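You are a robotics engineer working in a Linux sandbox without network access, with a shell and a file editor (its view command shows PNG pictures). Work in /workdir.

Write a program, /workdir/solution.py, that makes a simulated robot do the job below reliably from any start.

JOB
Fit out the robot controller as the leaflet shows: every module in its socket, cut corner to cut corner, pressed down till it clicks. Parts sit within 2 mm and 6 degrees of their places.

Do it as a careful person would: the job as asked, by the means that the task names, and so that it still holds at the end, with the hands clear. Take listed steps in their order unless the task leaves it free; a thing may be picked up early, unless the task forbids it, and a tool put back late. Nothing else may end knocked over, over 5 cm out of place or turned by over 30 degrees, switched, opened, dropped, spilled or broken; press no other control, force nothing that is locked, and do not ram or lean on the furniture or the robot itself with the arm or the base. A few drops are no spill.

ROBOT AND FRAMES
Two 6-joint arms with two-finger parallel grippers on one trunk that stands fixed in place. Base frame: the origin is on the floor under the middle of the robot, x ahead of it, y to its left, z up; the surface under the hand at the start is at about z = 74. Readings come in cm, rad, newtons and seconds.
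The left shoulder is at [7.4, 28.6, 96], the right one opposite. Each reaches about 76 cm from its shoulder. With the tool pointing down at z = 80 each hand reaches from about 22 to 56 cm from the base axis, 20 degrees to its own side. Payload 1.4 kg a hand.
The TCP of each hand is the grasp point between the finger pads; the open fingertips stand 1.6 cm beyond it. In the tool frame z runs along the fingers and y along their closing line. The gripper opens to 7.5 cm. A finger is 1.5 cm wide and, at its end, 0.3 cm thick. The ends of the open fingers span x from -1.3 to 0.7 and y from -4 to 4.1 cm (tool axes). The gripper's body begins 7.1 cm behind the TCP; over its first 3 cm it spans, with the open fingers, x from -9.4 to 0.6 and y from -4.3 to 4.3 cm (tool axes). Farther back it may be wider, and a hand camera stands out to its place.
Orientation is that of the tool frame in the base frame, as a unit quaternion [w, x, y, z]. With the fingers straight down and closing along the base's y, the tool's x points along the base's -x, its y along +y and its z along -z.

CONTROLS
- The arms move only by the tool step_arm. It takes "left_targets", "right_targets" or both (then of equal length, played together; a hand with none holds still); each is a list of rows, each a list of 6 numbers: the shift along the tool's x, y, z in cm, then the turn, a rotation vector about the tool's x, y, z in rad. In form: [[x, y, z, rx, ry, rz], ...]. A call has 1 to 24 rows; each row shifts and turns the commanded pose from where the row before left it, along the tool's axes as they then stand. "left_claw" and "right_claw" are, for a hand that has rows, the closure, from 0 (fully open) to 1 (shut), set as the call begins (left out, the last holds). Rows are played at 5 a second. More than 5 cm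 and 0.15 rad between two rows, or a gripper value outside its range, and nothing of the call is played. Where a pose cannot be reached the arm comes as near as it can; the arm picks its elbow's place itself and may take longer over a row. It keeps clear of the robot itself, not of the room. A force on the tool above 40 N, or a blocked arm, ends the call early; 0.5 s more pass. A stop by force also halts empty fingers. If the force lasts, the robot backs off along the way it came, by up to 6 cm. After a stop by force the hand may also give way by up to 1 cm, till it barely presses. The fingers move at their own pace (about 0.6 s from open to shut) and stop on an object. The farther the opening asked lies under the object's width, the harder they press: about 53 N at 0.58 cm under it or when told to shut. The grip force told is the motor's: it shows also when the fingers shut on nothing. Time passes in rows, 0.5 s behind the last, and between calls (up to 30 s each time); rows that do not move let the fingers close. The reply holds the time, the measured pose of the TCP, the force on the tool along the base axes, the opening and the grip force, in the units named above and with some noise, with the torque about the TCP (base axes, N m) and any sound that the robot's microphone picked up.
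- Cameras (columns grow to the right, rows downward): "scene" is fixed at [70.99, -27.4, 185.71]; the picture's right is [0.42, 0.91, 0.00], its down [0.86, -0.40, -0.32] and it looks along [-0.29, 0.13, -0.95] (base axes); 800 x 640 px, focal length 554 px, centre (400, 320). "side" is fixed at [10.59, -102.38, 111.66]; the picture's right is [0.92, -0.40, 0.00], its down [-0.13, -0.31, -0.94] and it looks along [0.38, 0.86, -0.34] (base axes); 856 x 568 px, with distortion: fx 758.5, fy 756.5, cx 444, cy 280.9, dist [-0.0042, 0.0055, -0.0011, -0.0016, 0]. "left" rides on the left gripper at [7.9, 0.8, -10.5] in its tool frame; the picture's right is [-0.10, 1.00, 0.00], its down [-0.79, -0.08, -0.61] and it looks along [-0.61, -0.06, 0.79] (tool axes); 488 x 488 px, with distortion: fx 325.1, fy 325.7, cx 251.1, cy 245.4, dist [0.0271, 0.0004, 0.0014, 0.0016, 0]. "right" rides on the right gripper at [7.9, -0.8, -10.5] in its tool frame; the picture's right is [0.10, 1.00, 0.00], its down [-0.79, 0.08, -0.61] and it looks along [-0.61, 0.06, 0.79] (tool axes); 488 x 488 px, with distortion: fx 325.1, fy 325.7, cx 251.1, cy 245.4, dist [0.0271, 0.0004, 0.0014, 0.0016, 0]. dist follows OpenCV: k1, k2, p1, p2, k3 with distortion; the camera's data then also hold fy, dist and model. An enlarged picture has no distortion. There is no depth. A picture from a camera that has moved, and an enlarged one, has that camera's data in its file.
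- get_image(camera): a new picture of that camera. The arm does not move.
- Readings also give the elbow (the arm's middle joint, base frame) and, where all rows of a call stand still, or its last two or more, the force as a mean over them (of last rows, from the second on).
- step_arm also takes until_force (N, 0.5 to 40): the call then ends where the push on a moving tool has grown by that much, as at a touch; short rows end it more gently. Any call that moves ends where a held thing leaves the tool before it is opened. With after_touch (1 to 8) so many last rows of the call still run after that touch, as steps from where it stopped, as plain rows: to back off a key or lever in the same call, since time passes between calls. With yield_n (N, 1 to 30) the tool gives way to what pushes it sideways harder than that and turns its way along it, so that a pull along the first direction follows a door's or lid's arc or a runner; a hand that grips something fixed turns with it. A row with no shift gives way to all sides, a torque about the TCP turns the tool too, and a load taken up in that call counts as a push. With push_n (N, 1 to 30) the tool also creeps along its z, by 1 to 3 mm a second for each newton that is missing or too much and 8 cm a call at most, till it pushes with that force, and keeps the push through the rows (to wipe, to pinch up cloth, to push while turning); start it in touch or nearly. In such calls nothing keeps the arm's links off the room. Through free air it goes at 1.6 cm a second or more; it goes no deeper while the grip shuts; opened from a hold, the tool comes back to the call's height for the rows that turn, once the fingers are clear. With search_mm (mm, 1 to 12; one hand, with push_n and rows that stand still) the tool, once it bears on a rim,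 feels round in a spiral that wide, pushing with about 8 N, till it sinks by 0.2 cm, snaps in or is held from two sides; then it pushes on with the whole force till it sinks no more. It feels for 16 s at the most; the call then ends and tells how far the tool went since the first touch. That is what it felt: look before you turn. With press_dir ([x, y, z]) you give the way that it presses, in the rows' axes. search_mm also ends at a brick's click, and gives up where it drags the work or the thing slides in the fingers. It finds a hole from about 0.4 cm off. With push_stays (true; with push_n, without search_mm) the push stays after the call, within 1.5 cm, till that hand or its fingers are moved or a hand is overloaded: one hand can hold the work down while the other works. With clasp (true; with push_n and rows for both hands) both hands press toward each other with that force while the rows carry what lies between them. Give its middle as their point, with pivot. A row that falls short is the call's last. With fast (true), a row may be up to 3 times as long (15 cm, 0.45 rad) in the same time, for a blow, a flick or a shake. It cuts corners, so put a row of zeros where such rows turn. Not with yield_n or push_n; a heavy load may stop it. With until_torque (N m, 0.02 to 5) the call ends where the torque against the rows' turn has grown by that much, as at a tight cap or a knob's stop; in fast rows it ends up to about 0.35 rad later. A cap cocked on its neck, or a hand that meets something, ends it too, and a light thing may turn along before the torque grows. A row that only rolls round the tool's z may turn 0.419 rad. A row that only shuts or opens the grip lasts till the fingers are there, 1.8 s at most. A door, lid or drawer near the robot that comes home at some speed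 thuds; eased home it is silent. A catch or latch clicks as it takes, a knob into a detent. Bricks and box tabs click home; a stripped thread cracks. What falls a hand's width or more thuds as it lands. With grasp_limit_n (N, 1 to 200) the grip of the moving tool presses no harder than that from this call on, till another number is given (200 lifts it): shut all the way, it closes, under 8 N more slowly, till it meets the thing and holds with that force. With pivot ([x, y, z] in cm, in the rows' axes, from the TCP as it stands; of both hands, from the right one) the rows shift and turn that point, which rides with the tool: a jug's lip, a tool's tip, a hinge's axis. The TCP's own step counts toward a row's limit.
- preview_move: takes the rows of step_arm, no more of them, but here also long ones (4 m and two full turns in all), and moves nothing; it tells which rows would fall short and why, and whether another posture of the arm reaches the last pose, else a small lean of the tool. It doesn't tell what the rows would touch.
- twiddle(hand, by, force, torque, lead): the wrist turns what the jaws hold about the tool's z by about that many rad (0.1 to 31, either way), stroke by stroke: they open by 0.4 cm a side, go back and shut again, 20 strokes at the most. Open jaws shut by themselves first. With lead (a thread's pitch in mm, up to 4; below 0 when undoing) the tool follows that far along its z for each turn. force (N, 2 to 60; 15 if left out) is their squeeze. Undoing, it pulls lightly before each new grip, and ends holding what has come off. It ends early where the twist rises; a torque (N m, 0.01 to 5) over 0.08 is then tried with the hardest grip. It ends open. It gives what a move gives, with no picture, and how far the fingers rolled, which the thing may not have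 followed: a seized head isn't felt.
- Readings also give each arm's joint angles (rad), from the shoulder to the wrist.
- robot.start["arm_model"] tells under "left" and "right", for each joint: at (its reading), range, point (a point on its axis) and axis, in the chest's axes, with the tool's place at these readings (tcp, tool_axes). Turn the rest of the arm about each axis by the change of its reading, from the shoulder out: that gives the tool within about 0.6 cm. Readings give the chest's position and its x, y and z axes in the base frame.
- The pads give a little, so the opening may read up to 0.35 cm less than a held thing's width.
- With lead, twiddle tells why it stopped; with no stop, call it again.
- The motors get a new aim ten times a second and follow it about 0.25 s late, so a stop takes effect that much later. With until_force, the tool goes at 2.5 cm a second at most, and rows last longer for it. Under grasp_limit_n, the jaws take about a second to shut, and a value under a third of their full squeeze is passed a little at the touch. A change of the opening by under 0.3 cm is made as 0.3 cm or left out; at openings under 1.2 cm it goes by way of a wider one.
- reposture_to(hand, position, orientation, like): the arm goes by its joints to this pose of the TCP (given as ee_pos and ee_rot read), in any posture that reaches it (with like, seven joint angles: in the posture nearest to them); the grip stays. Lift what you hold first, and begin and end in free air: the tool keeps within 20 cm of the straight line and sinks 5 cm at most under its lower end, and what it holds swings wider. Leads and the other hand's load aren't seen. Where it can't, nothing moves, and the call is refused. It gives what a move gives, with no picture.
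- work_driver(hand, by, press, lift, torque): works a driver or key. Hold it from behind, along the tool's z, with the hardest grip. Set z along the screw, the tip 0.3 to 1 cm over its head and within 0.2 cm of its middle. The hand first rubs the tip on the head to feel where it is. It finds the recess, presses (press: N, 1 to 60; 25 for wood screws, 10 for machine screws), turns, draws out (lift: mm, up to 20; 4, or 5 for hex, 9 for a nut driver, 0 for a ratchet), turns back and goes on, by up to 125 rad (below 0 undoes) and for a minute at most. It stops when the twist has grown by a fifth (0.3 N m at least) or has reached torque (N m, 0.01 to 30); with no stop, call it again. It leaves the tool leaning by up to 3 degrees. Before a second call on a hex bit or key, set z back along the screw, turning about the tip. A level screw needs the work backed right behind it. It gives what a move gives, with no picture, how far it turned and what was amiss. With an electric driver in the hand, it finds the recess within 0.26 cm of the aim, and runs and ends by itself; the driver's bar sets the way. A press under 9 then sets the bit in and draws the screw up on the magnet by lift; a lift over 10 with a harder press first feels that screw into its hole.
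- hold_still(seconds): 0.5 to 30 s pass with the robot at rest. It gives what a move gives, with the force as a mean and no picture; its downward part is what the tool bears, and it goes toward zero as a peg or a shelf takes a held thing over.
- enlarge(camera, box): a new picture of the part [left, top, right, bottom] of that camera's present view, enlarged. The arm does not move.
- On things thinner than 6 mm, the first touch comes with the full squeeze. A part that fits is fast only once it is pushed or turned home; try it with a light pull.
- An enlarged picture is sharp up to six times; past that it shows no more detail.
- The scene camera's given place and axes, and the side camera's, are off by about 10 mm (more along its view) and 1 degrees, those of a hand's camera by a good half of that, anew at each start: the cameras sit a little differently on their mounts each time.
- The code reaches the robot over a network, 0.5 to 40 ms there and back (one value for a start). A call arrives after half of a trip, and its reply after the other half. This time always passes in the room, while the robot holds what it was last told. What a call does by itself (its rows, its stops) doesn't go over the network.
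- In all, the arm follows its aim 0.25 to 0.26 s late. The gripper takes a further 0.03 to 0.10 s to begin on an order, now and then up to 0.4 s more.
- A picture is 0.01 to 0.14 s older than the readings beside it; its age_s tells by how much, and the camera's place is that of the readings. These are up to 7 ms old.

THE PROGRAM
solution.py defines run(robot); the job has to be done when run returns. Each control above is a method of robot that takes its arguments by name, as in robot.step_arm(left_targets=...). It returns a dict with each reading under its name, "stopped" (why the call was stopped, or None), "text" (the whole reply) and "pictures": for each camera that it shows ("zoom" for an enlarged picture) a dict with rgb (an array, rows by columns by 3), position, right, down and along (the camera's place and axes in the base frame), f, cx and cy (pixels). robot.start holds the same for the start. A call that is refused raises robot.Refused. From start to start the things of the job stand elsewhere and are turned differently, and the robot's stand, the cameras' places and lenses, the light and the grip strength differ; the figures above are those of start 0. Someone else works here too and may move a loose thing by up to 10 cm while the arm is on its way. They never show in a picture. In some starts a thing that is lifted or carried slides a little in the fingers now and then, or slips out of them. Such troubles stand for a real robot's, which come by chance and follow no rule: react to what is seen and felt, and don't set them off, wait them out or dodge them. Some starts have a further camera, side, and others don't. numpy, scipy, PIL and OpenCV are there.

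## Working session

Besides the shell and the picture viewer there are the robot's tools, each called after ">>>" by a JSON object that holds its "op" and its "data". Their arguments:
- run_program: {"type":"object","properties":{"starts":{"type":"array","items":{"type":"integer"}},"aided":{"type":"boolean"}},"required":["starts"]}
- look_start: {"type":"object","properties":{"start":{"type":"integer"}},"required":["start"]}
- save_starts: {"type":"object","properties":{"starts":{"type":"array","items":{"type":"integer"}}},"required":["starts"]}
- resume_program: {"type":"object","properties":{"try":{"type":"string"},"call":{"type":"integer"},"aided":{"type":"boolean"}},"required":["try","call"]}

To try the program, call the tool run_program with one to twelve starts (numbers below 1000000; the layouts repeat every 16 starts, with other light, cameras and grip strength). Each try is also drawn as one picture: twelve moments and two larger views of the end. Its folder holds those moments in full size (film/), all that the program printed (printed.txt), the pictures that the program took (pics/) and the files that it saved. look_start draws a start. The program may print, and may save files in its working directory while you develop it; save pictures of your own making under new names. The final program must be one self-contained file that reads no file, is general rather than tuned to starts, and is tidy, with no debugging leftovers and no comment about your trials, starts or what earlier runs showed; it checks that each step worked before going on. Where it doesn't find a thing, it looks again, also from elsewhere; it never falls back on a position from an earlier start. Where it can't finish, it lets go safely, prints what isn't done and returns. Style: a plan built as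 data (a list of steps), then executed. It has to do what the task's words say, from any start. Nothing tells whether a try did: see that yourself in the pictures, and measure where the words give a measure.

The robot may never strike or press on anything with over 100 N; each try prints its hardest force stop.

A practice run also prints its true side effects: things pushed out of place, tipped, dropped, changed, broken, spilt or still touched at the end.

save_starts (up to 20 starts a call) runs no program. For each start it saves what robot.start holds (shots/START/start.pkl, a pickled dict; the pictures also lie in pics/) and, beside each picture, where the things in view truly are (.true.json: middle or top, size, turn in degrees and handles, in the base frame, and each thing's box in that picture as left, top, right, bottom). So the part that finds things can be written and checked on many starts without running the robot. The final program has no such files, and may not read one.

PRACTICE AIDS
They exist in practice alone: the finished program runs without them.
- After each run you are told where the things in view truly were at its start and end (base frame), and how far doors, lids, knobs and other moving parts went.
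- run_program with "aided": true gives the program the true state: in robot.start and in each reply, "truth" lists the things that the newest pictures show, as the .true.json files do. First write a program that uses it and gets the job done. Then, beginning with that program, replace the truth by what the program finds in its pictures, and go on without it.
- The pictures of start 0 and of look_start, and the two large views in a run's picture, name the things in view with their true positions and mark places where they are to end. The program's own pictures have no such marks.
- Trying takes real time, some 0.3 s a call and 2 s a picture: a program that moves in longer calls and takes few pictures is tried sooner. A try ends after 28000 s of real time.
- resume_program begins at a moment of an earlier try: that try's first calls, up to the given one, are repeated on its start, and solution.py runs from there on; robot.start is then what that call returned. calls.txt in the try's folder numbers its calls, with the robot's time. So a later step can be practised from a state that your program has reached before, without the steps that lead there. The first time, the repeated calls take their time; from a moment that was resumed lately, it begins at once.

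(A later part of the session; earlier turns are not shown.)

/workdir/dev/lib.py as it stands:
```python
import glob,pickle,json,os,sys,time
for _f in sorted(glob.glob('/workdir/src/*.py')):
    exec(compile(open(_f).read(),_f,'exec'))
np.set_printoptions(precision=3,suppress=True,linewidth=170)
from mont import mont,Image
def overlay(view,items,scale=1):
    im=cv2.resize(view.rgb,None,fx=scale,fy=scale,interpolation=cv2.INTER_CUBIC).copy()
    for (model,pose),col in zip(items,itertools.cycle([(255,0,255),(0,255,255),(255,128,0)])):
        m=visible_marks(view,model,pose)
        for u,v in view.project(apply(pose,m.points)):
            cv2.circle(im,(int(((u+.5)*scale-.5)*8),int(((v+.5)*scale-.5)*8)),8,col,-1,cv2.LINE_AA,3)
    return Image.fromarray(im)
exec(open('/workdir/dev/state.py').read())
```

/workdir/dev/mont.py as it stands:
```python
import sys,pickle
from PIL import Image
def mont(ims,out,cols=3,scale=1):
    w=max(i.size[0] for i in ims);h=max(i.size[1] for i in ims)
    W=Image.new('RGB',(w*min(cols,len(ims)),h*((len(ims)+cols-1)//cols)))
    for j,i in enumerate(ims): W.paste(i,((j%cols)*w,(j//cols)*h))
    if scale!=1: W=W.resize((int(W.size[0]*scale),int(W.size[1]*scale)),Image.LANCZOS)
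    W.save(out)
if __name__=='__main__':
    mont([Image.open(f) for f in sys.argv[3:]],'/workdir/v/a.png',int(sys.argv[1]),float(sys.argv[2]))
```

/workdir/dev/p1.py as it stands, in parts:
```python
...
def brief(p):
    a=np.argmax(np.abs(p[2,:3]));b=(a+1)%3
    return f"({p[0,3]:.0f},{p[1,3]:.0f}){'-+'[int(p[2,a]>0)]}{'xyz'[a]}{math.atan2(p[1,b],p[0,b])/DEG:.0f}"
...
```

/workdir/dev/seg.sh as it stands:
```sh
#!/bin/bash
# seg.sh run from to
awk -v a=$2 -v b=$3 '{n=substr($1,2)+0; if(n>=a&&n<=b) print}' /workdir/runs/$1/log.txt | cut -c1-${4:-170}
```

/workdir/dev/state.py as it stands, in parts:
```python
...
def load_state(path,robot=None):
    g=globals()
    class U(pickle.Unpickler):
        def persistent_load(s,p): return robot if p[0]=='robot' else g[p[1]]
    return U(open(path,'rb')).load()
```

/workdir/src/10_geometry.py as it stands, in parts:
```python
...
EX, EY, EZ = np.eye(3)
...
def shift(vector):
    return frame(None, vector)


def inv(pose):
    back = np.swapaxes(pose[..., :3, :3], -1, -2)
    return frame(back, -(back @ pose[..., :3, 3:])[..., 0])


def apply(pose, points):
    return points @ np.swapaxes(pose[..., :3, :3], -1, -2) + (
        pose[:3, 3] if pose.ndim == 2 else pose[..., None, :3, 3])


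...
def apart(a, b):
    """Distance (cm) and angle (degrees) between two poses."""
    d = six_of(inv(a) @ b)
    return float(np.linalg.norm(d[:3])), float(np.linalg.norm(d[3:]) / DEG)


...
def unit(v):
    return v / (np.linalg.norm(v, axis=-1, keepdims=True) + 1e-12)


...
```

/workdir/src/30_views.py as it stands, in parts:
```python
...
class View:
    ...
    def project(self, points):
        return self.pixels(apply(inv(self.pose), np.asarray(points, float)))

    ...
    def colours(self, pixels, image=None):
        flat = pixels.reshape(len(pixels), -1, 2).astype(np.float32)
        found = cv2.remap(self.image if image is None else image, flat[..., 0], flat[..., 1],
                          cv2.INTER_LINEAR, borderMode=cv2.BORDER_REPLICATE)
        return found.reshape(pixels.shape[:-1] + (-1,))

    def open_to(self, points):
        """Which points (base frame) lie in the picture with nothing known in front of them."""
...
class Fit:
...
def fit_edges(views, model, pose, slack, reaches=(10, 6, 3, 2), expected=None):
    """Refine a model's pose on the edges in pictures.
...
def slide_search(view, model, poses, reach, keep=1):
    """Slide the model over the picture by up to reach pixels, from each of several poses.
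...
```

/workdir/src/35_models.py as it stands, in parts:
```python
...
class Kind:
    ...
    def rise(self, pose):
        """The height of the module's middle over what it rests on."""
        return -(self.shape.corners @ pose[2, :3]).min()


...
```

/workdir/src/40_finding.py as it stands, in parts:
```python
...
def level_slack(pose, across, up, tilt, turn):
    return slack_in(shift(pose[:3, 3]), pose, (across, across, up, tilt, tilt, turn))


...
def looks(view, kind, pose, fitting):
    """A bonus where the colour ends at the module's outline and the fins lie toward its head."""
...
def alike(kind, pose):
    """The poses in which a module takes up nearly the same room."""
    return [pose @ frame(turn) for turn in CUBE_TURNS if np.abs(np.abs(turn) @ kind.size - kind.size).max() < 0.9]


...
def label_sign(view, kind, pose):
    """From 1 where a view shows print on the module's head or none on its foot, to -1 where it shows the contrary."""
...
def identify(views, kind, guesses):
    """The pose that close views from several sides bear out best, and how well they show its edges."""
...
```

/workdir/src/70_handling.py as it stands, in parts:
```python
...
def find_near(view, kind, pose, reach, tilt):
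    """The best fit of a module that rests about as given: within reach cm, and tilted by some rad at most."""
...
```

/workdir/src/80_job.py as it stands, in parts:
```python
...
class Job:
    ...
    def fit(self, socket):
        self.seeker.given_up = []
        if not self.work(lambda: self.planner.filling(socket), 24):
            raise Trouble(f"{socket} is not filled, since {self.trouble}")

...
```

```bash
cd /workdir/dev; cat > u1.py <<'EOF'
from lib import *
import re
out=[]
runs=sorted(glob.glob('/workdir/runs/020_*'))[int(sys.argv[1])::2]
for run in runs:
    for f in sorted(glob.glob(run+'/cases/*_near.pkl')):
        view,kind,pose,reach,tilt=load_state(f)
        if reach!=1.2: continue
        t=time.time();fit=find_near(view,kind,pose,reach,tilt)
        own=fit_edges([view],kind,pose,level_slack(pose,2,0.4,tilt,0.2),(12,8,6,4,3,2))
        row=dict(f=f,kind=kind.name,support=fit.support,own=own.support,ownoff=apart(own.pose,fit.pose),pose=fit.pose,alts=[])
        if fit.support>.45:
            for other in alike(kind,fit.pose):
                same=apart(other,fit.pose)[1]<1
                g=shift((fit.pose[2,3]-kind.rise(fit.pose)+kind.rise(other)-other[2,3])*EZ)@other
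                ff=fit_edges([view],kind,g,level_slack(g,0.5,0.3,0.01,0.05),(12,8,6,4,3,2))
                row['alts'].append((same,ff.support,ff.count,label_sign(view,kind,ff.pose),looks(view,kind,ff.pose,np.ones(view.image.shape[:2],np.float32))))
        out.append(row)
pickle.dump(out,open(f'/tmp/u1_{sys.argv[1]}.pkl','wb'))
EOF
python u1.py 0 & python u1.py 1; wait; python - <<'EOF'
from lib import *
R=pickle.load(open('/tmp/u1_0.pkl','rb'))+pickle.load(open('/tmp/u1_1.pkl','rb'))
print(len(R))
for r in R:
    if r['own']>r['support']+.03: print('own better',r['f'][14:],r['kind'],round(r['support'],2),round(r['own'],2),np.array(r['ownoff']))
for name,fn in (('support',lambda a:a[1]),('edges',lambda a:(a[1]-.35)*a[2]/150),('edges+label',lambda a:(a[1]-.35)*a[2]/150+.15*a[3]),('sup+label',lambda a:a[1]+.1*a[3]),('sup+label+fins',lambda a:a[1]+.1*a[3]+a[4])):
    ms=[(max(fn(a) for a in r['alts'] if a[0])-max(fn(a) for a in r['alts'] if not a[0]),r['f'][18:-9].replace('/cases/',' '),r['kind'][:7]) for r in R if r['alts']]
    ms.sort();nb=[m for m in ms if m[2]!='backup ']
    print(name,'n<0',sum(m[0]<0 for m in nb),'n<.02',sum(m[0]<.02 for m in nb),'n<.05',sum(m[0]<.05 for m in nb),'of',len(nb))
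    print('   ',[(round(float(m[0]),2),m[1][5:],m[2]) for m in nb[:14]])
    print('   bat',[round(float(m[0]),2) for m in ms if m[2]=='backup '])
EOF
```

```text
516
own better 020_start36/cases/0336_near.pkl large amplifier 0.63 0.69 [0.698 1.639]
own better 020_start38/cases/0674_near.pkl small amplifier 0.89 0.94 [0.068 0.312]
own better 020_start40/cases/0534_near.pkl small amplifier 0.87 0.92 [0.072 0.317]
support n<0 29 n<.02 35 n<.05 69 of 479
    [(-0.2, '44 0732', 'small a'), (-0.13, '43 0158', 'power s'), (-0.12, '32 0116', 'power s'), (-0.11, '42 0258', 'power s'), (-0.11, '36 0711', 'small a'), (-0.09, '42 0788', 'small a'), (-0.09, '38 0142', 'large a'), (-0.08, '40 0180', 'power s'), (-0.08, '36 0336', 'large a'), (-0.07, '38 0122', 'large a'), (-0.06, '44 0121', 'power s'), (-0.06, '44 0728', 'small a'), (-0.06, '38 0126', 'large a'), (-0.06, '42 1040', 'safety ')]
   bat [-0.03, -0.0, -0.0, -0.0, -0.0, -0.0, -0.0, -0.0, -0.0, -0.0, -0.0, -0.0, -0.0, -0.0, -0.0, -0.0, 0.0, 0.0, 0.0, 0.0, 0.0, 0.0, 0.0, 0.0, 0.0, 0.0, 0.0, 0.0, 0.0, 0.0, 0.0, 0.0]
edges n<0 21 n<.02 30 n<.05 42 of 479
    [(-0.32, '44 0732', 'small a'), (-0.19, '36 0711', 'small a'), (-0.19, '42 0788', 'small a'), (-0.15, '44 0728', 'small a'), (-0.14, '42 0756', 'small a'), (-0.11, '43 0189', 'power s'), (-0.07, '42 1040', 'safety '), (-0.07, '36 0336', 'large a'), (-0.06, '33 0539', 'large a'), (-0.05, '32 0116', 'power s'), (-0.05, '43 0158', 'power s'), (-0.04, '42 0258', 'power s'), (-0.01, '34 1958', 'red ter'), (-0.01, '40 0180', 'power s')]
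   bat [-0.0, -0.0, -0.0, -0.0, -0.0, -0.0, -0.0, -0.0, -0.0, -0.0, -0.0, -0.0, -0.0, -0.0, -0.0, 0.0, 0.0, 0.0, 0.0, 0.0, 0.0, 0.0, 0.0, 0.0, 0.0, 0.0, 0.0, 0.0, 0.0, 0.0, 0.0, 0.0]
edges+label n<0 30 n<.02 42 n<.05 47 of 479
    [(-0.49, '36 0711', 'small a'), (-0.32, '44 0732', 'small a'), (-0.3, '36 0672', 'small a'), (-0.27, '42 0820', 'small a'), (-0.19, '42 0788', 'small a'), (-0.15, '44 0728', 'small a'), (-0.14, '42 0756', 'small a'), (-0.11, '43 0189', 'power s'), (-0.11, '40 0322', 'large a'), (-0.08, '43 0473', 'large a'), (-0.06, '44 0402', 'large a'), (-0.06, '38 0420', 'large a'), (-0.05, '32 0116', 'power s'), (-0.05, '43 0158', 'power s')]
   bat [-0.0, -0.0, -0.0, -0.0, -0.0, 0.0, 0.0, 0.0, 0.07, 0.09, 0.11, 0.11, 0.11, 0.11, 0.12, 0.13, 0.19, 0.2, 0.22, 0.27, 0.28, 0.3, 0.3, 0.3, 0.3, 0.3, 0.3, 0.3, 0.3, 0.3, 0.3, 0.3]
sup+label n<0 32 n<.02 36 n<.05 65 of 479
    [(-0.31, '36 0711', 'small a'), (-0.2, '44 0732', 'small a'), (-0.2, '36 0672', 'small a'), (-0.18, '42 0820', 'small a'), (-0.13, '43 0158', 'power s'), (-0.12, '32 0116', 'power s'), (-0.11, '42 0258', 'power s'), (-0.09, '42 0788', 'small a'), (-0.09, '38 0142', 'large a'), (-0.08, '40 0180', 'power s'), (-0.07, '44 0402', 'large a'), (-0.07, '38 0122', 'large a'), (-0.06, '44 0121', 'power s'), (-0.06, '44 0728', 'small a')]
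   bat [-0.03, -0.0, -0.0, -0.0, -0.0, -0.0, 0.0, 0.0, 0.07, 0.09, 0.1, 0.1, 0.11, 0.11, 0.11, 0.11, 0.11, 0.12, 0.13, 0.17, 0.2, 0.2, 0.2, 0.2, 0.2, 0.2, 0.2, 0.2, 0.2, 0.2, 0.2, 0.2]
sup+label+fins n<0 34 n<.02 40 n<.05 80 of 479
    [(-0.31, '36 0711', 'small a'), (-0.2, '36 0672', 'small a'), (-0.18, '42 0820', 'small a'), (-0.13, '43 0158', 'power s'), (-0.12, '32 0116', 'power s'), (-0.11, '42 0258', 'power s'), (-0.09, '44 0732', 'small a'), (-0.09, '42 0788', 'small a'), (-0.09, '38 0142', 'large a'), (-0.08, '40 0180', 'power s'), (-0.08, '42 0966', 'small a'), (-0.07, '44 0402', 'large a'), (-0.07, '38 0122', 'large a'), (-0.06, '44 0121', 'power s')]
   bat [-0.03, -0.0, -0.0, -0.0, 0.0, 0.0, 0.0, 0.0, 0.07, 0.09, 0.1, 0.1, 0.11, 0.11, 0.11, 0.11, 0.11, 0.12, 0.13, 0.17, 0.2, 0.2, 0.2, 0.2, 0.2, 0.2, 0.2, 0.2, 0.2, 0.2, 0.2, 0.2]
```

```bash
cd /workdir/runs; python ../dev/mont.py 4 0.8 020_start44/dbg/0649_identify*.jpg 020_start44/dbg/0728_near.jpg 020_start44/dbg/0732_near.jpg 020_start36/dbg/0672_near.jpg 020_start42/dbg/0788_near.jpg 020_start36/dbg/0594_identify[01].jpg 020_start36/dbg/0308_near.jpg 020_start43/dbg/0158_near.jpg
```

```text
(no output)
```

View /workdir/v/a.png

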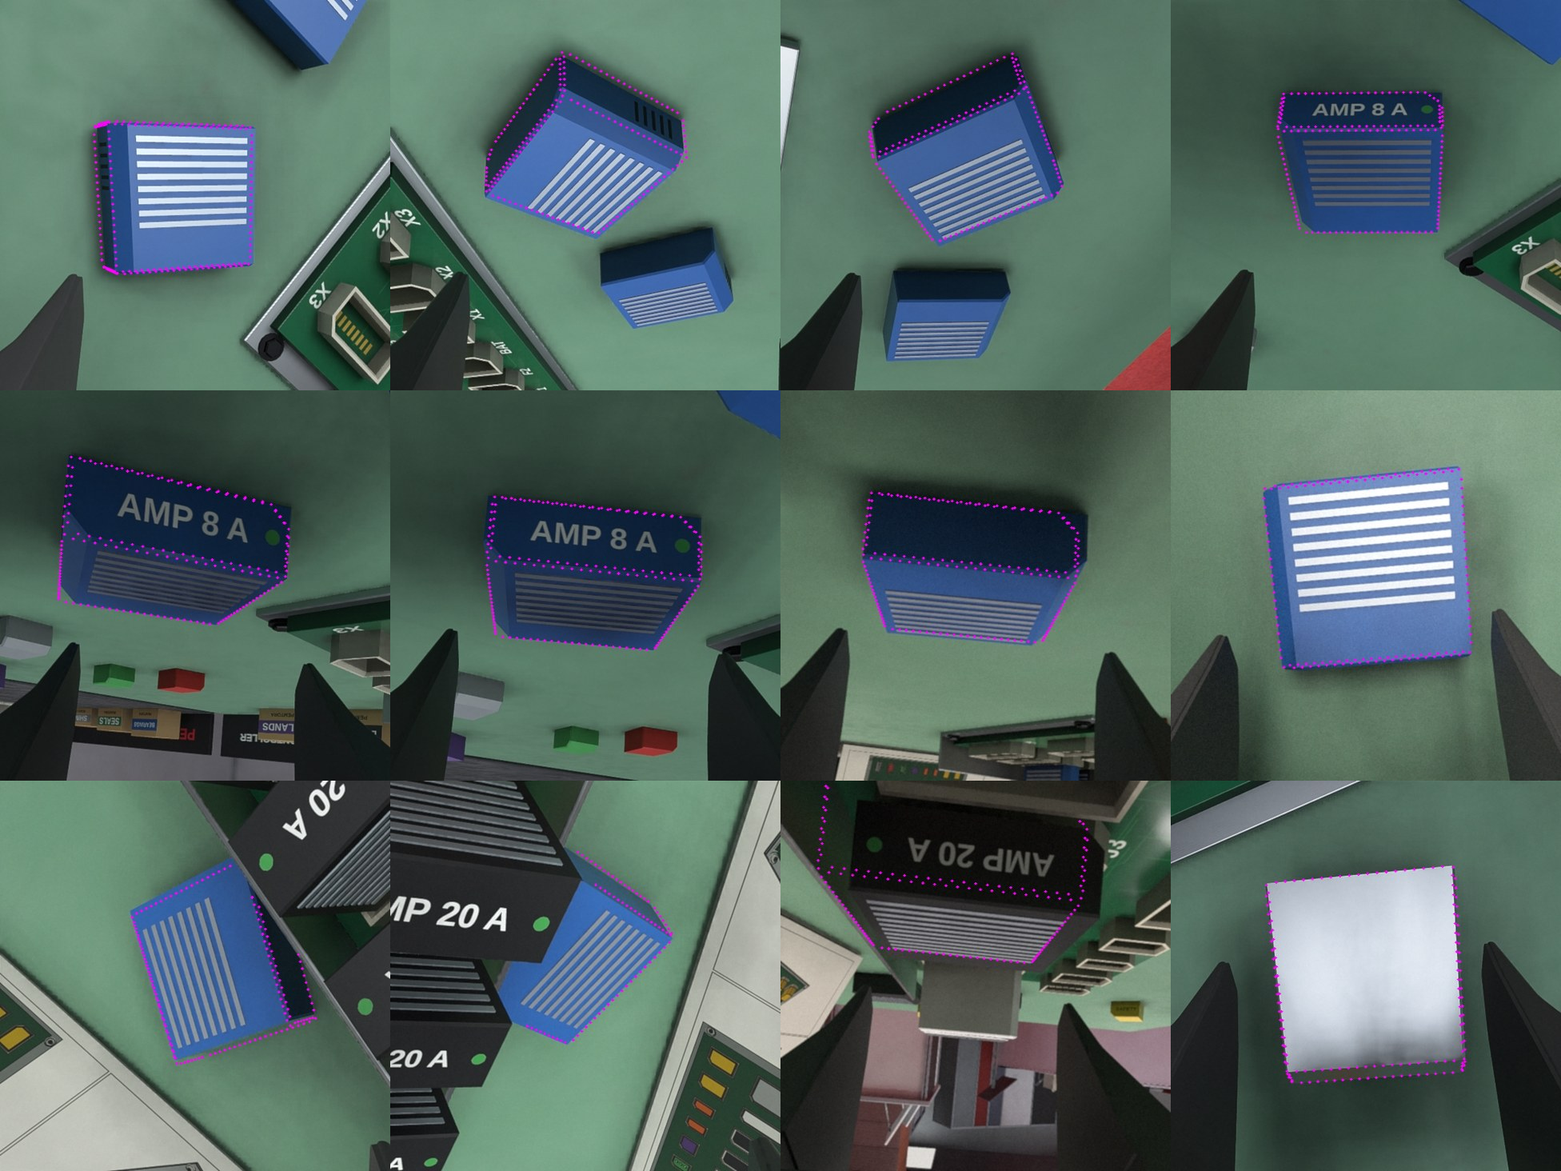

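```bash
cd /workdir/dev; cat > u2.py <<'EOF'
from lib import *
views,kind,guesses=load_state(f'/workdir/runs/{sys.argv[1]}/cases/{sys.argv[2]}_identify.pkl')
def judged(pose):
    pose = fit_edges(views, kind, pose, [1.5] * 3 + [0.15] * 3, (20, 14, 10, 7, 5)).pose
    fits = [fit_edges([view], kind, pose, [0.12] * 3 + [0.012] * 3, (8, 6, 4, 3, 2)) for view in views]
    edges = sum((fit.support - 0.35) * fit.count / 150 for fit in fits)
    labels = [label_sign(view, kind, fit.pose) for view, fit in zip(views, fits)]
    print(brief(pose),round(edges,2),np.array(labels),np.array([f.support for f in fits]),[f.count for f in fits])
    return pose
best=identify(views,kind,guesses);print(brief(best.pose),best.support)
ps=[judged(o) for o in alike(kind,best.pose)]
EOF
python u2.py 020_start44 0649; python u2.py 020_start40 1604;  python u2.py 020_start44 1391
```

```text
(40.9,-12.5,74.91)-x/1 yaw-137 0.7670992128873845
(40.9,-12.6,74.80)-x/3 yaw42 1.07 [ 0. -1. -1. -1.] [0.584 0.629 0.66  0.495] [172, 177, 155, 155]
(41.0,-12.4,74.93)+x/1 yaw-137 1.18 [ 0. -1. -1. -1.] [0.639 0.665 0.483 0.566] [206, 177, 178, 178]
(40.9,-12.5,75.00)+x/3 yaw43 1.43 [0. 1. 1. 1.] [0.699 0.542 0.569 0.734] [198, 199, 178, 178]
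(40.9,-12.5,74.91)-x/1 yaw-137 1.85 [0. 1. 1. 1.] [0.788 0.825 0.717 0.722] [180, 177, 155, 155]
(41.0,-12.9,75.06)-x/5 yaw133 0.27 [-1. -1.  0.  0.] [0.369 0.332 0.597 0.335] [178, 176, 175, 180]
(41.0,-12.2,74.70)-x/5 yaw-48 0.49 [-1.  1.  0.  0.] [0.37  0.517 0.53  0.4  ] [176, 176, 179, 172]
(41.0,-12.8,75.00)+x/0 yaw133 1.02 [1. 1. 0. 0.] [0.454 0.521 0.615 0.621] [198, 195, 199, 172]
(40.9,-12.7,75.24)+x/5 yaw-46 0.49 [-1. -1.  0.  0.] [0.385 0.493 0.516 0.41 ] [199, 176, 175, 199]
(38.2,-0.9,75.01)-x/3 yaw-52 0.5938608907324004
(38.2,-0.9,75.01)-x/5 yaw128 0.97 [-1.  0.  0.  0.] [0.458 0.779 0.491 0.546] [187, 144, 193, 181]
(38.2,-0.9,75.06)+x/4 yaw-52 0.63 [-0.537  0.     0.     0.   ] [0.373 0.592 0.419 0.532] [223, 171, 212, 181]
(38.2,-0.9,75.04)+x/5 yaw129 0.89 [0.79 0.   0.   0.  ] [0.387 0.769 0.516 0.467] [214, 169, 185, 210]
(38.2,-0.9,75.01)-x/3 yaw-52 1.14 [1. 0. 0. 0.] [0.417 0.605 0.605 0.729] [187, 146, 187, 195]
(38.1,-0.8,75.04)-x/3 yaw-145 0.02 [ 0.  0. -1.  1.] [0.37  0.339 0.397 0.294] [193, 146, 201, 167]
(38.2,-1.0,75.16)-x/7 yaw38 0.27 [ 0.  0.  1. -1.] [0.27  0.514 0.391 0.509] [213, 146, 167, 172]
(38.1,-0.8,74.99)+x/3 yaw-144 -0.18 [ 0.  0.  1. -1.] [0.311 0.26  0.329 0.355] [212, 170, 225, 191]
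(38.2,-1.0,75.15)+x/7 yaw37 0.05 [ 0.  0. -1.  1.] [0.256 0.409 0.381 0.422] [240, 171, 223, 191]
(41.5,17.2,74.60)-x/1 yaw157 0.6745455548976229
(41.3,17.3,74.59)-x/0 yaw-22 0.68 [ 0.     0.672 -1.    -1.   ] [0.759 0.285 0.53  0.446] [165, 198, 183, 156]
(41.6,17.1,74.61)+x/1 yaw158 0.32 [ 0.     0.975 -1.    -1.   ] [0.505 0.361 0.248 0.542] [208, 200, 207, 176]
(41.5,17.2,74.60)+x/1 yaw-23 1.03 [ 0. -1.  1.  1.] [0.736 0.4   0.327 0.766] [194, 220, 203, 176]
(41.5,17.2,74.60)-x/1 yaw157 1.55 [ 0. -1.  1.  1.] [0.95  0.538 0.347 0.933] [179, 203, 181, 151]
(41.5,17.3,74.73)-x/9 yaw67 -0.36 [1. 1. 0. 0.] [0.257 0.307 0.339 0.213] [197, 182, 203, 192]
(41.5,17.3,74.73)-x/8 yaw-113 -0.25 [-1. -1.  0.  0.] [0.272 0.272 0.385 0.27 ] [201, 184, 192, 177]
(41.6,17.3,74.61)+x/4 yaw67 -0.33 [-1. -1.  0.  0.] [0.398 0.274 0.283 0.189] [198, 208, 172, 194]
(41.5,17.0,74.58)+x/3 yaw-110 -0.41 [1. 1. 0. 0.] [0.31  0.209 0.367 0.174] [198, 194, 196, 172]
```

```bash
cd /workdir/dev; cat > u3.py <<'EOF'
from lib import *
def fin_sign(view,kind,pose):
    eye=apply(inv(pose),view.pose[:3,3]);side=np.sign(eye[0])
    if not kind.finned or side*unit(eye-side*kind.size[0]/2*EX)[0]<0.3: return 0.
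    strip=np.stack(np.meshgrid([side/2],np.linspace(-0.25,0.3,7),np.linspace(0.26,0.42,12)),-1)[:,0]
    pts=[apply(pose,(strip*kind.size*(1,1,end)).reshape(-1,3)) for end in(1,-1)]
    if view.open_to(np.vstack(pts)).mean()<.9: return 0.
    head,foot=(np.log(view.colours(view.project(p)[:,None]).mean()+10) for p in pts)
    return np.clip((head-foot)/.25,-1,1)
def A(views,kind,poses):
    out=[]
    for pose in poses:
        pose = fit_edges(views, kind, pose, [1.5] * 3 + [0.15] * 3, (20, 14, 10, 7, 5)).pose
        out.append([fit_edges([view], kind, pose, [0.12] * 3 + [0.012] * 3, (8, 6, 4, 3, 2)) for view in views])
    return out
def B(views,kind,poses,turn=.02):
    out=[]
    for pose in poses:
        fits=[]
        for view in views:
            sight=pose[:3,3]-view.pose[:3,3];px=view.f/np.linalg.norm(sight)
            places=slide_search(view,kind,[shift(d*unit(sight))@pose for d in(-.6,0,.6)],.8*px)[:2]
            fits.append(max([fit_edges([view],kind,p,[.4]*3+[turn]*3,(10,8,6,4,3,2)) for _,p in places],key=lambda f:f.support,default=Fit(pose)))
        out.append(fits)
    return out
def C(views,kind,poses):
    out=[]
    for pose in poses:
        out.append([fit_edges([view], kind, pose, [0.4] * 3 + [0.02] * 3, (16,12,8, 6, 4, 3, 2)) for view in views])
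    return out
res=[]
for f in sorted(glob.glob('/workdir/runs/020_*/cases/*_identify.pkl'))[int(sys.argv[1])::2]:
    views,kind,guesses=load_state(f);best=identify(views,kind,guesses)
    poses=alike(kind,best.pose);row=dict(f=f,kind=kind.name,support=best.support,same=[apart(p,best.pose)[1]<1 for p in poses],briefs=[brief(p) for p in poses])
    for name,fn in(('A',A),('B',B),('C',C)):
        t=time.time();row[name]=[[(ft.support,ft.count,label_sign(v,kind,ft.pose),fin_sign(v,kind,ft.pose)) for v,ft in zip(views,fits)] for fits in fn(views,kind,poses)];row['t'+name]=time.time()-t
    res.append(row)
pickle.dump(res,open(f'/tmp/u3_{sys.argv[1]}.pkl','wb'))
EOF
(timeout 1500 python u3.py 0 & timeout 1500 python u3.py 1; wait) ; ls /tmp/u3_*
```

```text
/tmp/u3_0.pkl
/tmp/u3_1.pkl
```

```bash
cd /workdir/dev; cat > u4.py <<'EOF'
from lib import *
R=pickle.load(open('/tmp/u3_0.pkl','rb'))+pickle.load(open('/tmp/u3_1.pkl','rb'))
R=[r for r in R if r['support']>.5];print(len(R),[round(np.mean([r['t'+n] for r in R]),1) for n in 'ABC'])
for n in 'ABC':
  for wl,wf in((0,0),(.15,0),(.15,.15)):
    ms=[]
    for r in R:
        s=np.array([sum((a-.35)*c/150+wl*l+wf*f for a,c,l,f in fits) for fits in r[n]]);same=np.array(r['same'])
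        ms.append((round(float(s[same].max()-s[~same].max()),2),r['f'][23:-13].replace('/cases/',' '),r['kind'][:5]))
    ms.sort();print(n,wl,wf,[m for m in ms if wl or m[2]!='backu'][:9])
for r in R:
    if 'amp' in r['kind']: print(np.array([f for a,c,l,f in r['B'][r['same'].index(True)]]).round(1),end=' ')
EOF
python u4.py
```

```text
67 [np.float64(1.2), np.float64(4.4), np.float64(0.9)]
A 0 0 [(-0.01, '43 1333', 'fuse '), (0.03, '43 0154', 'safet'), (0.18, '40 1604', 'green'), (0.2, '36 0854', 'small'), (0.26, '34 1925', 'red t'), (0.27, '42 0646', 'small'), (0.3, '36 0302', 'large'), (0.35, '36 0594', 'small'), (0.42, '34 0562', 'large')]
A 0.15 0 [(0.0, '43 0154', 'safet'), (0.19, '43 1333', 'fuse '), (0.28, '40 1604', 'green'), (0.37, '36 0302', 'large'), (0.42, '44 0649', 'small'), (0.44, '32 1242', 'backu'), (0.51, '35 0508', 'large'), (0.52, '44 1391', 'fuse '), (0.55, '44 0693', 'small')]
A 0.15 0.15 [(0.0, '43 0154', 'safet'), (0.19, '43 1333', 'fuse '), (0.28, '40 1604', 'green'), (0.37, '36 0302', 'large'), (0.41, '44 0649', 'small'), (0.44, '32 1242', 'backu'), (0.51, '35 0508', 'large'), (0.52, '44 1391', 'fuse '), (0.6, '32 0455', 'backu')]
B 0 0 [(-0.92, '44 0649', 'small'), (0.24, '42 0646', 'small'), (0.3, '35 0401', 'large'), (0.39, '36 0594', 'small'), (0.4, '34 0562', 'large'), (0.4, '40 0967', 'safet'), (0.44, '36 0302', 'large'), (0.44, '40 1604', 'green'), (0.51, '34 1887', 'red t')]
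B 0.15 0 [(-0.92, '44 0649', 'small'), (0.47, '35 0401', 'large'), (0.51, '35 0508', 'large'), (0.51, '42 0646', 'small'), (0.53, '36 0594', 'small'), (0.54, '44 0693', 'small'), (0.55, '32 1242', 'backu'), (0.56, '36 0854', 'small'), (0.58, '34 1925', 'red t')]
B 0.15 0.15 [(-0.92, '44 0649', 'small'), (0.45, '42 0646', 'small'), (0.47, '35 0401', 'large'), (0.51, '35 0508', 'large'), (0.53, '36 0594', 'small'), (0.55, '32 1242', 'backu'), (0.56, '36 0854', 'small'), (0.58, '34 1925', 'red t'), (0.59, '34 0562', 'large')]
C 0 0 [(-1.09, '44 0649', 'small'), (0.23, '42 0646', 'small'), (0.3, '35 0401', 'large'), (0.36, '36 0302', 'large'), (0.38, '36 0854', 'small'), (0.4, '34 0562', 'large'), (0.41, '36 0594', 'small'), (0.41, '40 0967', 'safet'), (0.51, '34 1925', 'red t')]
C 0.15 0 [(-1.09, '44 0649', 'small'), (0.43, '36 0302', 'large'), (0.47, '35 0401', 'large'), (0.47, '43 0154', 'safet'), (0.5, '36 0594', 'small'), (0.51, '35 0508', 'large'), (0.54, '44 0693', 'small'), (0.58, '32 1242', 'backu'), (0.59, '34 1925', 'red t')]
C 0.15 0.15 [(-1.11, '44 0649', 'small'), (0.43, '36 0302', 'large'), (0.47, '35 0401', 'large'), (0.47, '43 0154', 'safet'), (0.5, '36 0594', 'small'), (0.51, '35 0508', 'large'), (0.58, '32 1242', 'backu'), (0.59, '34 1925', 'red t'), (0.6, '32 0455', 'backu')]
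[0.7 0.1 0.3 0.7] [1. 1. 1. 1.] [1.  0.9 0.  0.7] [0. 0. 1. 0.] [0.6 0.6 1.  0.9] [1. 1. 1. 1.] [0.6 0.  0.  0. ] [0. 0. 1. 1.] [ 1.   0.8  0.8 -0.2] [ 0.3 -0.1  0.3  1. ] [0.3 1.  1.  0.7] [1. 1. 1. 1.] [ 0.   0.  -0.1  0.4] [1. 1. 1. 1.] [ 1.   0.8  0.7 -0.4] [0. 1. 1. 1.] [1. 0. 1. 1.] [1. 1. 1. 1.] [0. 0. 1. 1.] [1. 0. 1. 0.] [1.  0.9 0.7 0.5] [ 1.   0.6 -0.3  0.9] [0. 0. 0. 0.] [0. 0. 1. 1.] [1.  1.  1.  0.7] [0. 1. 1. 1.] 
```

```bash
cd /workdir; grep -h -E "identify.* 0\.[0-4][0-9]? \(" runs/020_*/log.txt | cut -c1-150; dev/seg.sh 020_start38 513 557 170; echo; dev/seg.sh 020_start42 1301 1400 170 | grep -v "sink\|push"; echo; dev/seg.sh 020_start43 565 611 170; grep -c COMB runs/020_*/log.txt | tr '\n' ' '; grep -h spot_board runs/020_*/log.txt | grep -v yaw | awk '{print}' | grep -c None
```

```text
[513 694] FORCED DROP large amplifier (45.6,-0.9,90.18)+z/40 yaw-52
[515 696] TROUBLE forced drop
[519 702]   held large amplifier 0.46 115 off [-0.05 -0.    1.1 ] [-0.02  4.6   0.02] y -0.02 0.3s
[523 706]   sink [-0.04 -0.04 -0.14] 0.3 lag -0.31
[527 709]   touch True F [-0.4  0.  -0.7] lag -0.13 z 74.28
[528 710]   grip 7.5 7.5 F [-4.7 -1.1  1.5] lag 0.03
[530 712]   near large amplifier 0.9 120 (32.1,-0.0,77.36)+z/0 yaw-31 off [ 0.13 -0.02 -0.14] 0.8 0.3s
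[537 719]   spot_board [-0.   -0.    0.   -0.   -0.01  0.  ]
[537 719] COMB ['large amplifier'] [ 20.45   7.97 193.55]
[538 719]   tumbled large amplifier [32.42 -0.33 76.  ] [np.float32(0.91), np.float32(0.87), np.float32(0.87), np.float32(0.85)] (32.2,-0.2,78.15)+z/1 yaw-31 9.2s
[556 757]   identify large amplifier 4 26 0.91 (32.1,-0.1,77.50)+z/0 yaw-31 8.4s
[556 757] FOUND large amplifier (32.1,-0.1,77.50)+z/0 yaw-31  truth [32.6   0.22 77.5 ] tilt 0 [74.0, 81.0]
[556 757] PLAN right large amplifier (32.1,-0.1,77.50)+z/0 yaw-31 x20 -> J3 q [ 46.38  29.09 111.57  16.76  84.01 -11.34]

[1301 1748] STOPPED stopped in row 10 (left hand): the held thing left the tool; the commanded pose is now the measured one
[1301 1748] TROUBLE a module has slipped out of the left hand
[1309 1757]   spot_board [ 0.    0.   -0.02 -0.04 -0.02 -0.01]
[1309 1757] COMB ['safety relay'] [  0.05 -19.46 183.45]
[1310 1757]   tumbled safety relay [ 92.74 -50.24  76.  ] [np.float32(0.42), np.float32(0.39), np.float32(0.38), np.float32(0.33)] (89.6,-49.0,74.64)+z/41 yaw179 8.7s
[1311 1757]   tumbled safety relay [ 93.71 -40.87  76.  ] [np.float32(0.4), np.float32(0.38), np.float32(0.36), np.float32(0.36)] (92.4,-41.5,75.50)+y/27 yaw84 9.3s
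[1312 1757]   tumbled safety relay [ 91.73 -53.68  76.  ] [np.float32(0.42), np.float32(0.38), np.float32(0.37), np.float32(0.37)] (88.3,-52.2,75.30)-x/35 yaw147 9.0s
[1313 1757]   tumbled safety relay [ 93.8 -36.8  76. ] [np.float32(0.51), np.float32(0.42), np.float32(0.42), np.float32(0.41)] (94.7,-35.5,76.31)+y/45 yaw-1 8.7s
[1319 1800]   spot_board [ 0.    0.   -0.02 -0.04 -0.02 -0.01]
[1319 1800] COMB ['safety relay'] [  0.05 -19.46 183.45]
[1320 1800]   tumbled safety relay [ 92.8  -49.85  76.  ] [np.float32(0.39), np.float32(0.34), np.float32(0.33), np.float32(0.32)] (91.7,-52.9,75.48)-x/16 yaw3 7.7s
[1321 1800]   tumbled safety relay [ 93.75 -39.9   76.  ] [np.float32(0.4), np.float32(0.4), np.float32(0.38), np.float32(0.38)] (92.9,-41.4,75.51)-x/9 yaw6 9.1s
[1322 1800]   tumbled safety relay [ 92.36 -53.52  76.  ] [np.float32(0.49), np.float32(0.39), np.float32(0.37), np.float32(0.33)] (91.7,-54.2,75.56)+y/42 yaw13 9.1s
[1323 1800]   tumbled safety relay [45.24  6.98 78.7 ] [np.float32(0.76), np.float32(0.65), np.float32(0.6), np.float32(0.57)] (45.6,8.1,78.47)+z/10 yaw90 10.6s
[1342 1872]   identify safety relay 4 70 0.92 (45.7,8.1,78.43)+z/11 yaw-90 8.8s
[1342 1872] FOUND safety relay (45.7,8.1,78.43)+z/11 yaw-90  truth [45.42  7.94 78.4 ] tilt 11 [76.1, 80.7]
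[1342 1872] PLAN left safety relay (45.7,8.1,78.43)+z/11 yaw-90 y10 -> (35.0,-6.0,76.10)+z/0 yaw-120 q [ 32.65  56.7   64.65  60.65  88.13 -61.16]
[1345 1889]   near safety relay 0.92 139 (45.7,8.2,78.43)+z/10 yaw-90 off [0.03 0.12 0.  ] 0.5 0.3s
[1349 1892]   near safety relay 0.92 143 (45.7,8.2,78.44)+z/10 yaw-90 off [ 0.03 -0.01  0.01] 0.1 0.3s
[1355 1898]   grip 0 3.49 F [0.6 0.  1.1] lag 0.49
[1357 1899]   held safety relay 0.65 154 off [-0.04 -0.    0.03] [ 0.13  0.1  -0.03] y -0.0 0.3s
[1360 1903]   held safety relay 0.89 154 off [-0.02  0.    0.03] [-0.01 -0.06 -0.01] y -0.0 0.3s
[1369 1910]   touch True F [-1.3  0.8  0. ] lag 0.17 z 74.13
[1370 1911]   grip 4.8 4.8 F [-1.2  0.6  0.1] lag 0.27
[1372 1913]   near safety relay 0.89 180 (35.1,-6.2,76.20)+z/0 yaw-120 off [-0.1  -0.17  0.1 ] 0.3 0.4s
[1373 1913] PLAN left safety relay (35.1,-6.2,76.10)+z/0 yaw-120 y0 -> K2 q [ 55.19  59.49  62.27  60.29  88.7  -67.97]
[1376 1916]   near safety relay 0.91 180 (35.1,-6.2,76.17)+z/0 yaw-120 off [ 0.02 -0.06  0.07] 0.1 0.3s
[1379 1918]   near safety relay 0.9 180 (35.1,-6.2,76.14)+z/0 yaw-120 off [-0.    0.03 -0.03] 0.1 0.4s
[1386 1925]   grip 0 3.51 F [ 0.5 -0.5  1.6] lag 0.19
[1388 1927]   held safety relay 0.95 130 off [ 0.04  0.   -0.14] [ 0.14 -0.13  0.16] y 0.0 0.3s
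[1391 1930]   held safety relay 0.93 130 off [ 0.01 -0.   -0.01] [0.08 0.05 0.06] y -0.0 0.2s
[1394 1932]   board 0.88 170 [-0.05  0.02 -0.06 -0.07  0.18  0.03]
[1395 1932]   held safety relay 0.91 128 off [ 0.  0. -0.] [-0.05 -0.    0.01] y -0.0 0.3s

[565 812] FORCED DROP large amplifier (47.2,4.0,89.75)+z/48 yaw-38
[567 814] TROUBLE forced drop
[571 821]   held large amplifier 0.39 152 off [0.12 0.02 0.14] [-0.11  0.09 -0.08] y 0.01 0.3s
[579 827]   sink [0.03 0.16 0.21] 0.7 lag 0.98
[583 830]   touch True F [-0.1 -1.1  3.5] lag 1.17 z 74.71
[584 831]   grip 7.5 7.5 F [1.1 0.2 1.1] lag 0.46
[586 833]   near large amplifier 0.89 162 (40.4,-17.5,77.53)+z/0 yaw-57 off [-0.48  0.11  0.03] 3.2 0.4s
[592 839]   spot_board [ 0.    0.   -0.01 -0.01 -0.02 -0.  ]
[592 839] COMB ['large amplifier'] [ 30.4    7.01 197.14]
[593 839]   tumbled large amplifier [ 40.91 -18.09  76.  ] [np.float32(0.98), np.float32(0.93), np.float32(0.88), np.float32(0.87)] (40.8,-17.6,77.42)+z/0 yaw-57 9.4s
[610 874]   identify large amplifier 4 26 0.92 (40.6,-17.6,77.57)+z/0 yaw-57 8.2s
[610 874] FOUND large amplifier (40.6,-17.6,77.50)+z/0 yaw-57  truth [ 40.73 -17.4   77.5 ] tilt 0 [74.0, 81.0]
[610 874] PLAN right large amplifier (40.6,-17.6,77.50)+z/0 yaw-57 x40 -> J2 q [ 20.7   13.51 145.15 -21.47  80.72 -11.95]
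runs/020_start32/log.txt:5 runs/020_start33/log.txt:4 runs/020_start34/log.txt:11 runs/020_start35/log.txt:8 runs/020_start36/log.txt:3 runs/020_start37/log.txt:3 runs/020_start38/log.txt:3 runs/020_start39/log.txt:4 runs/020_start40/log.txt:6 runs/020_start42/log.txt:7 runs/020_start43/log.txt:6 runs/020_start44/log.txt:7 0
```

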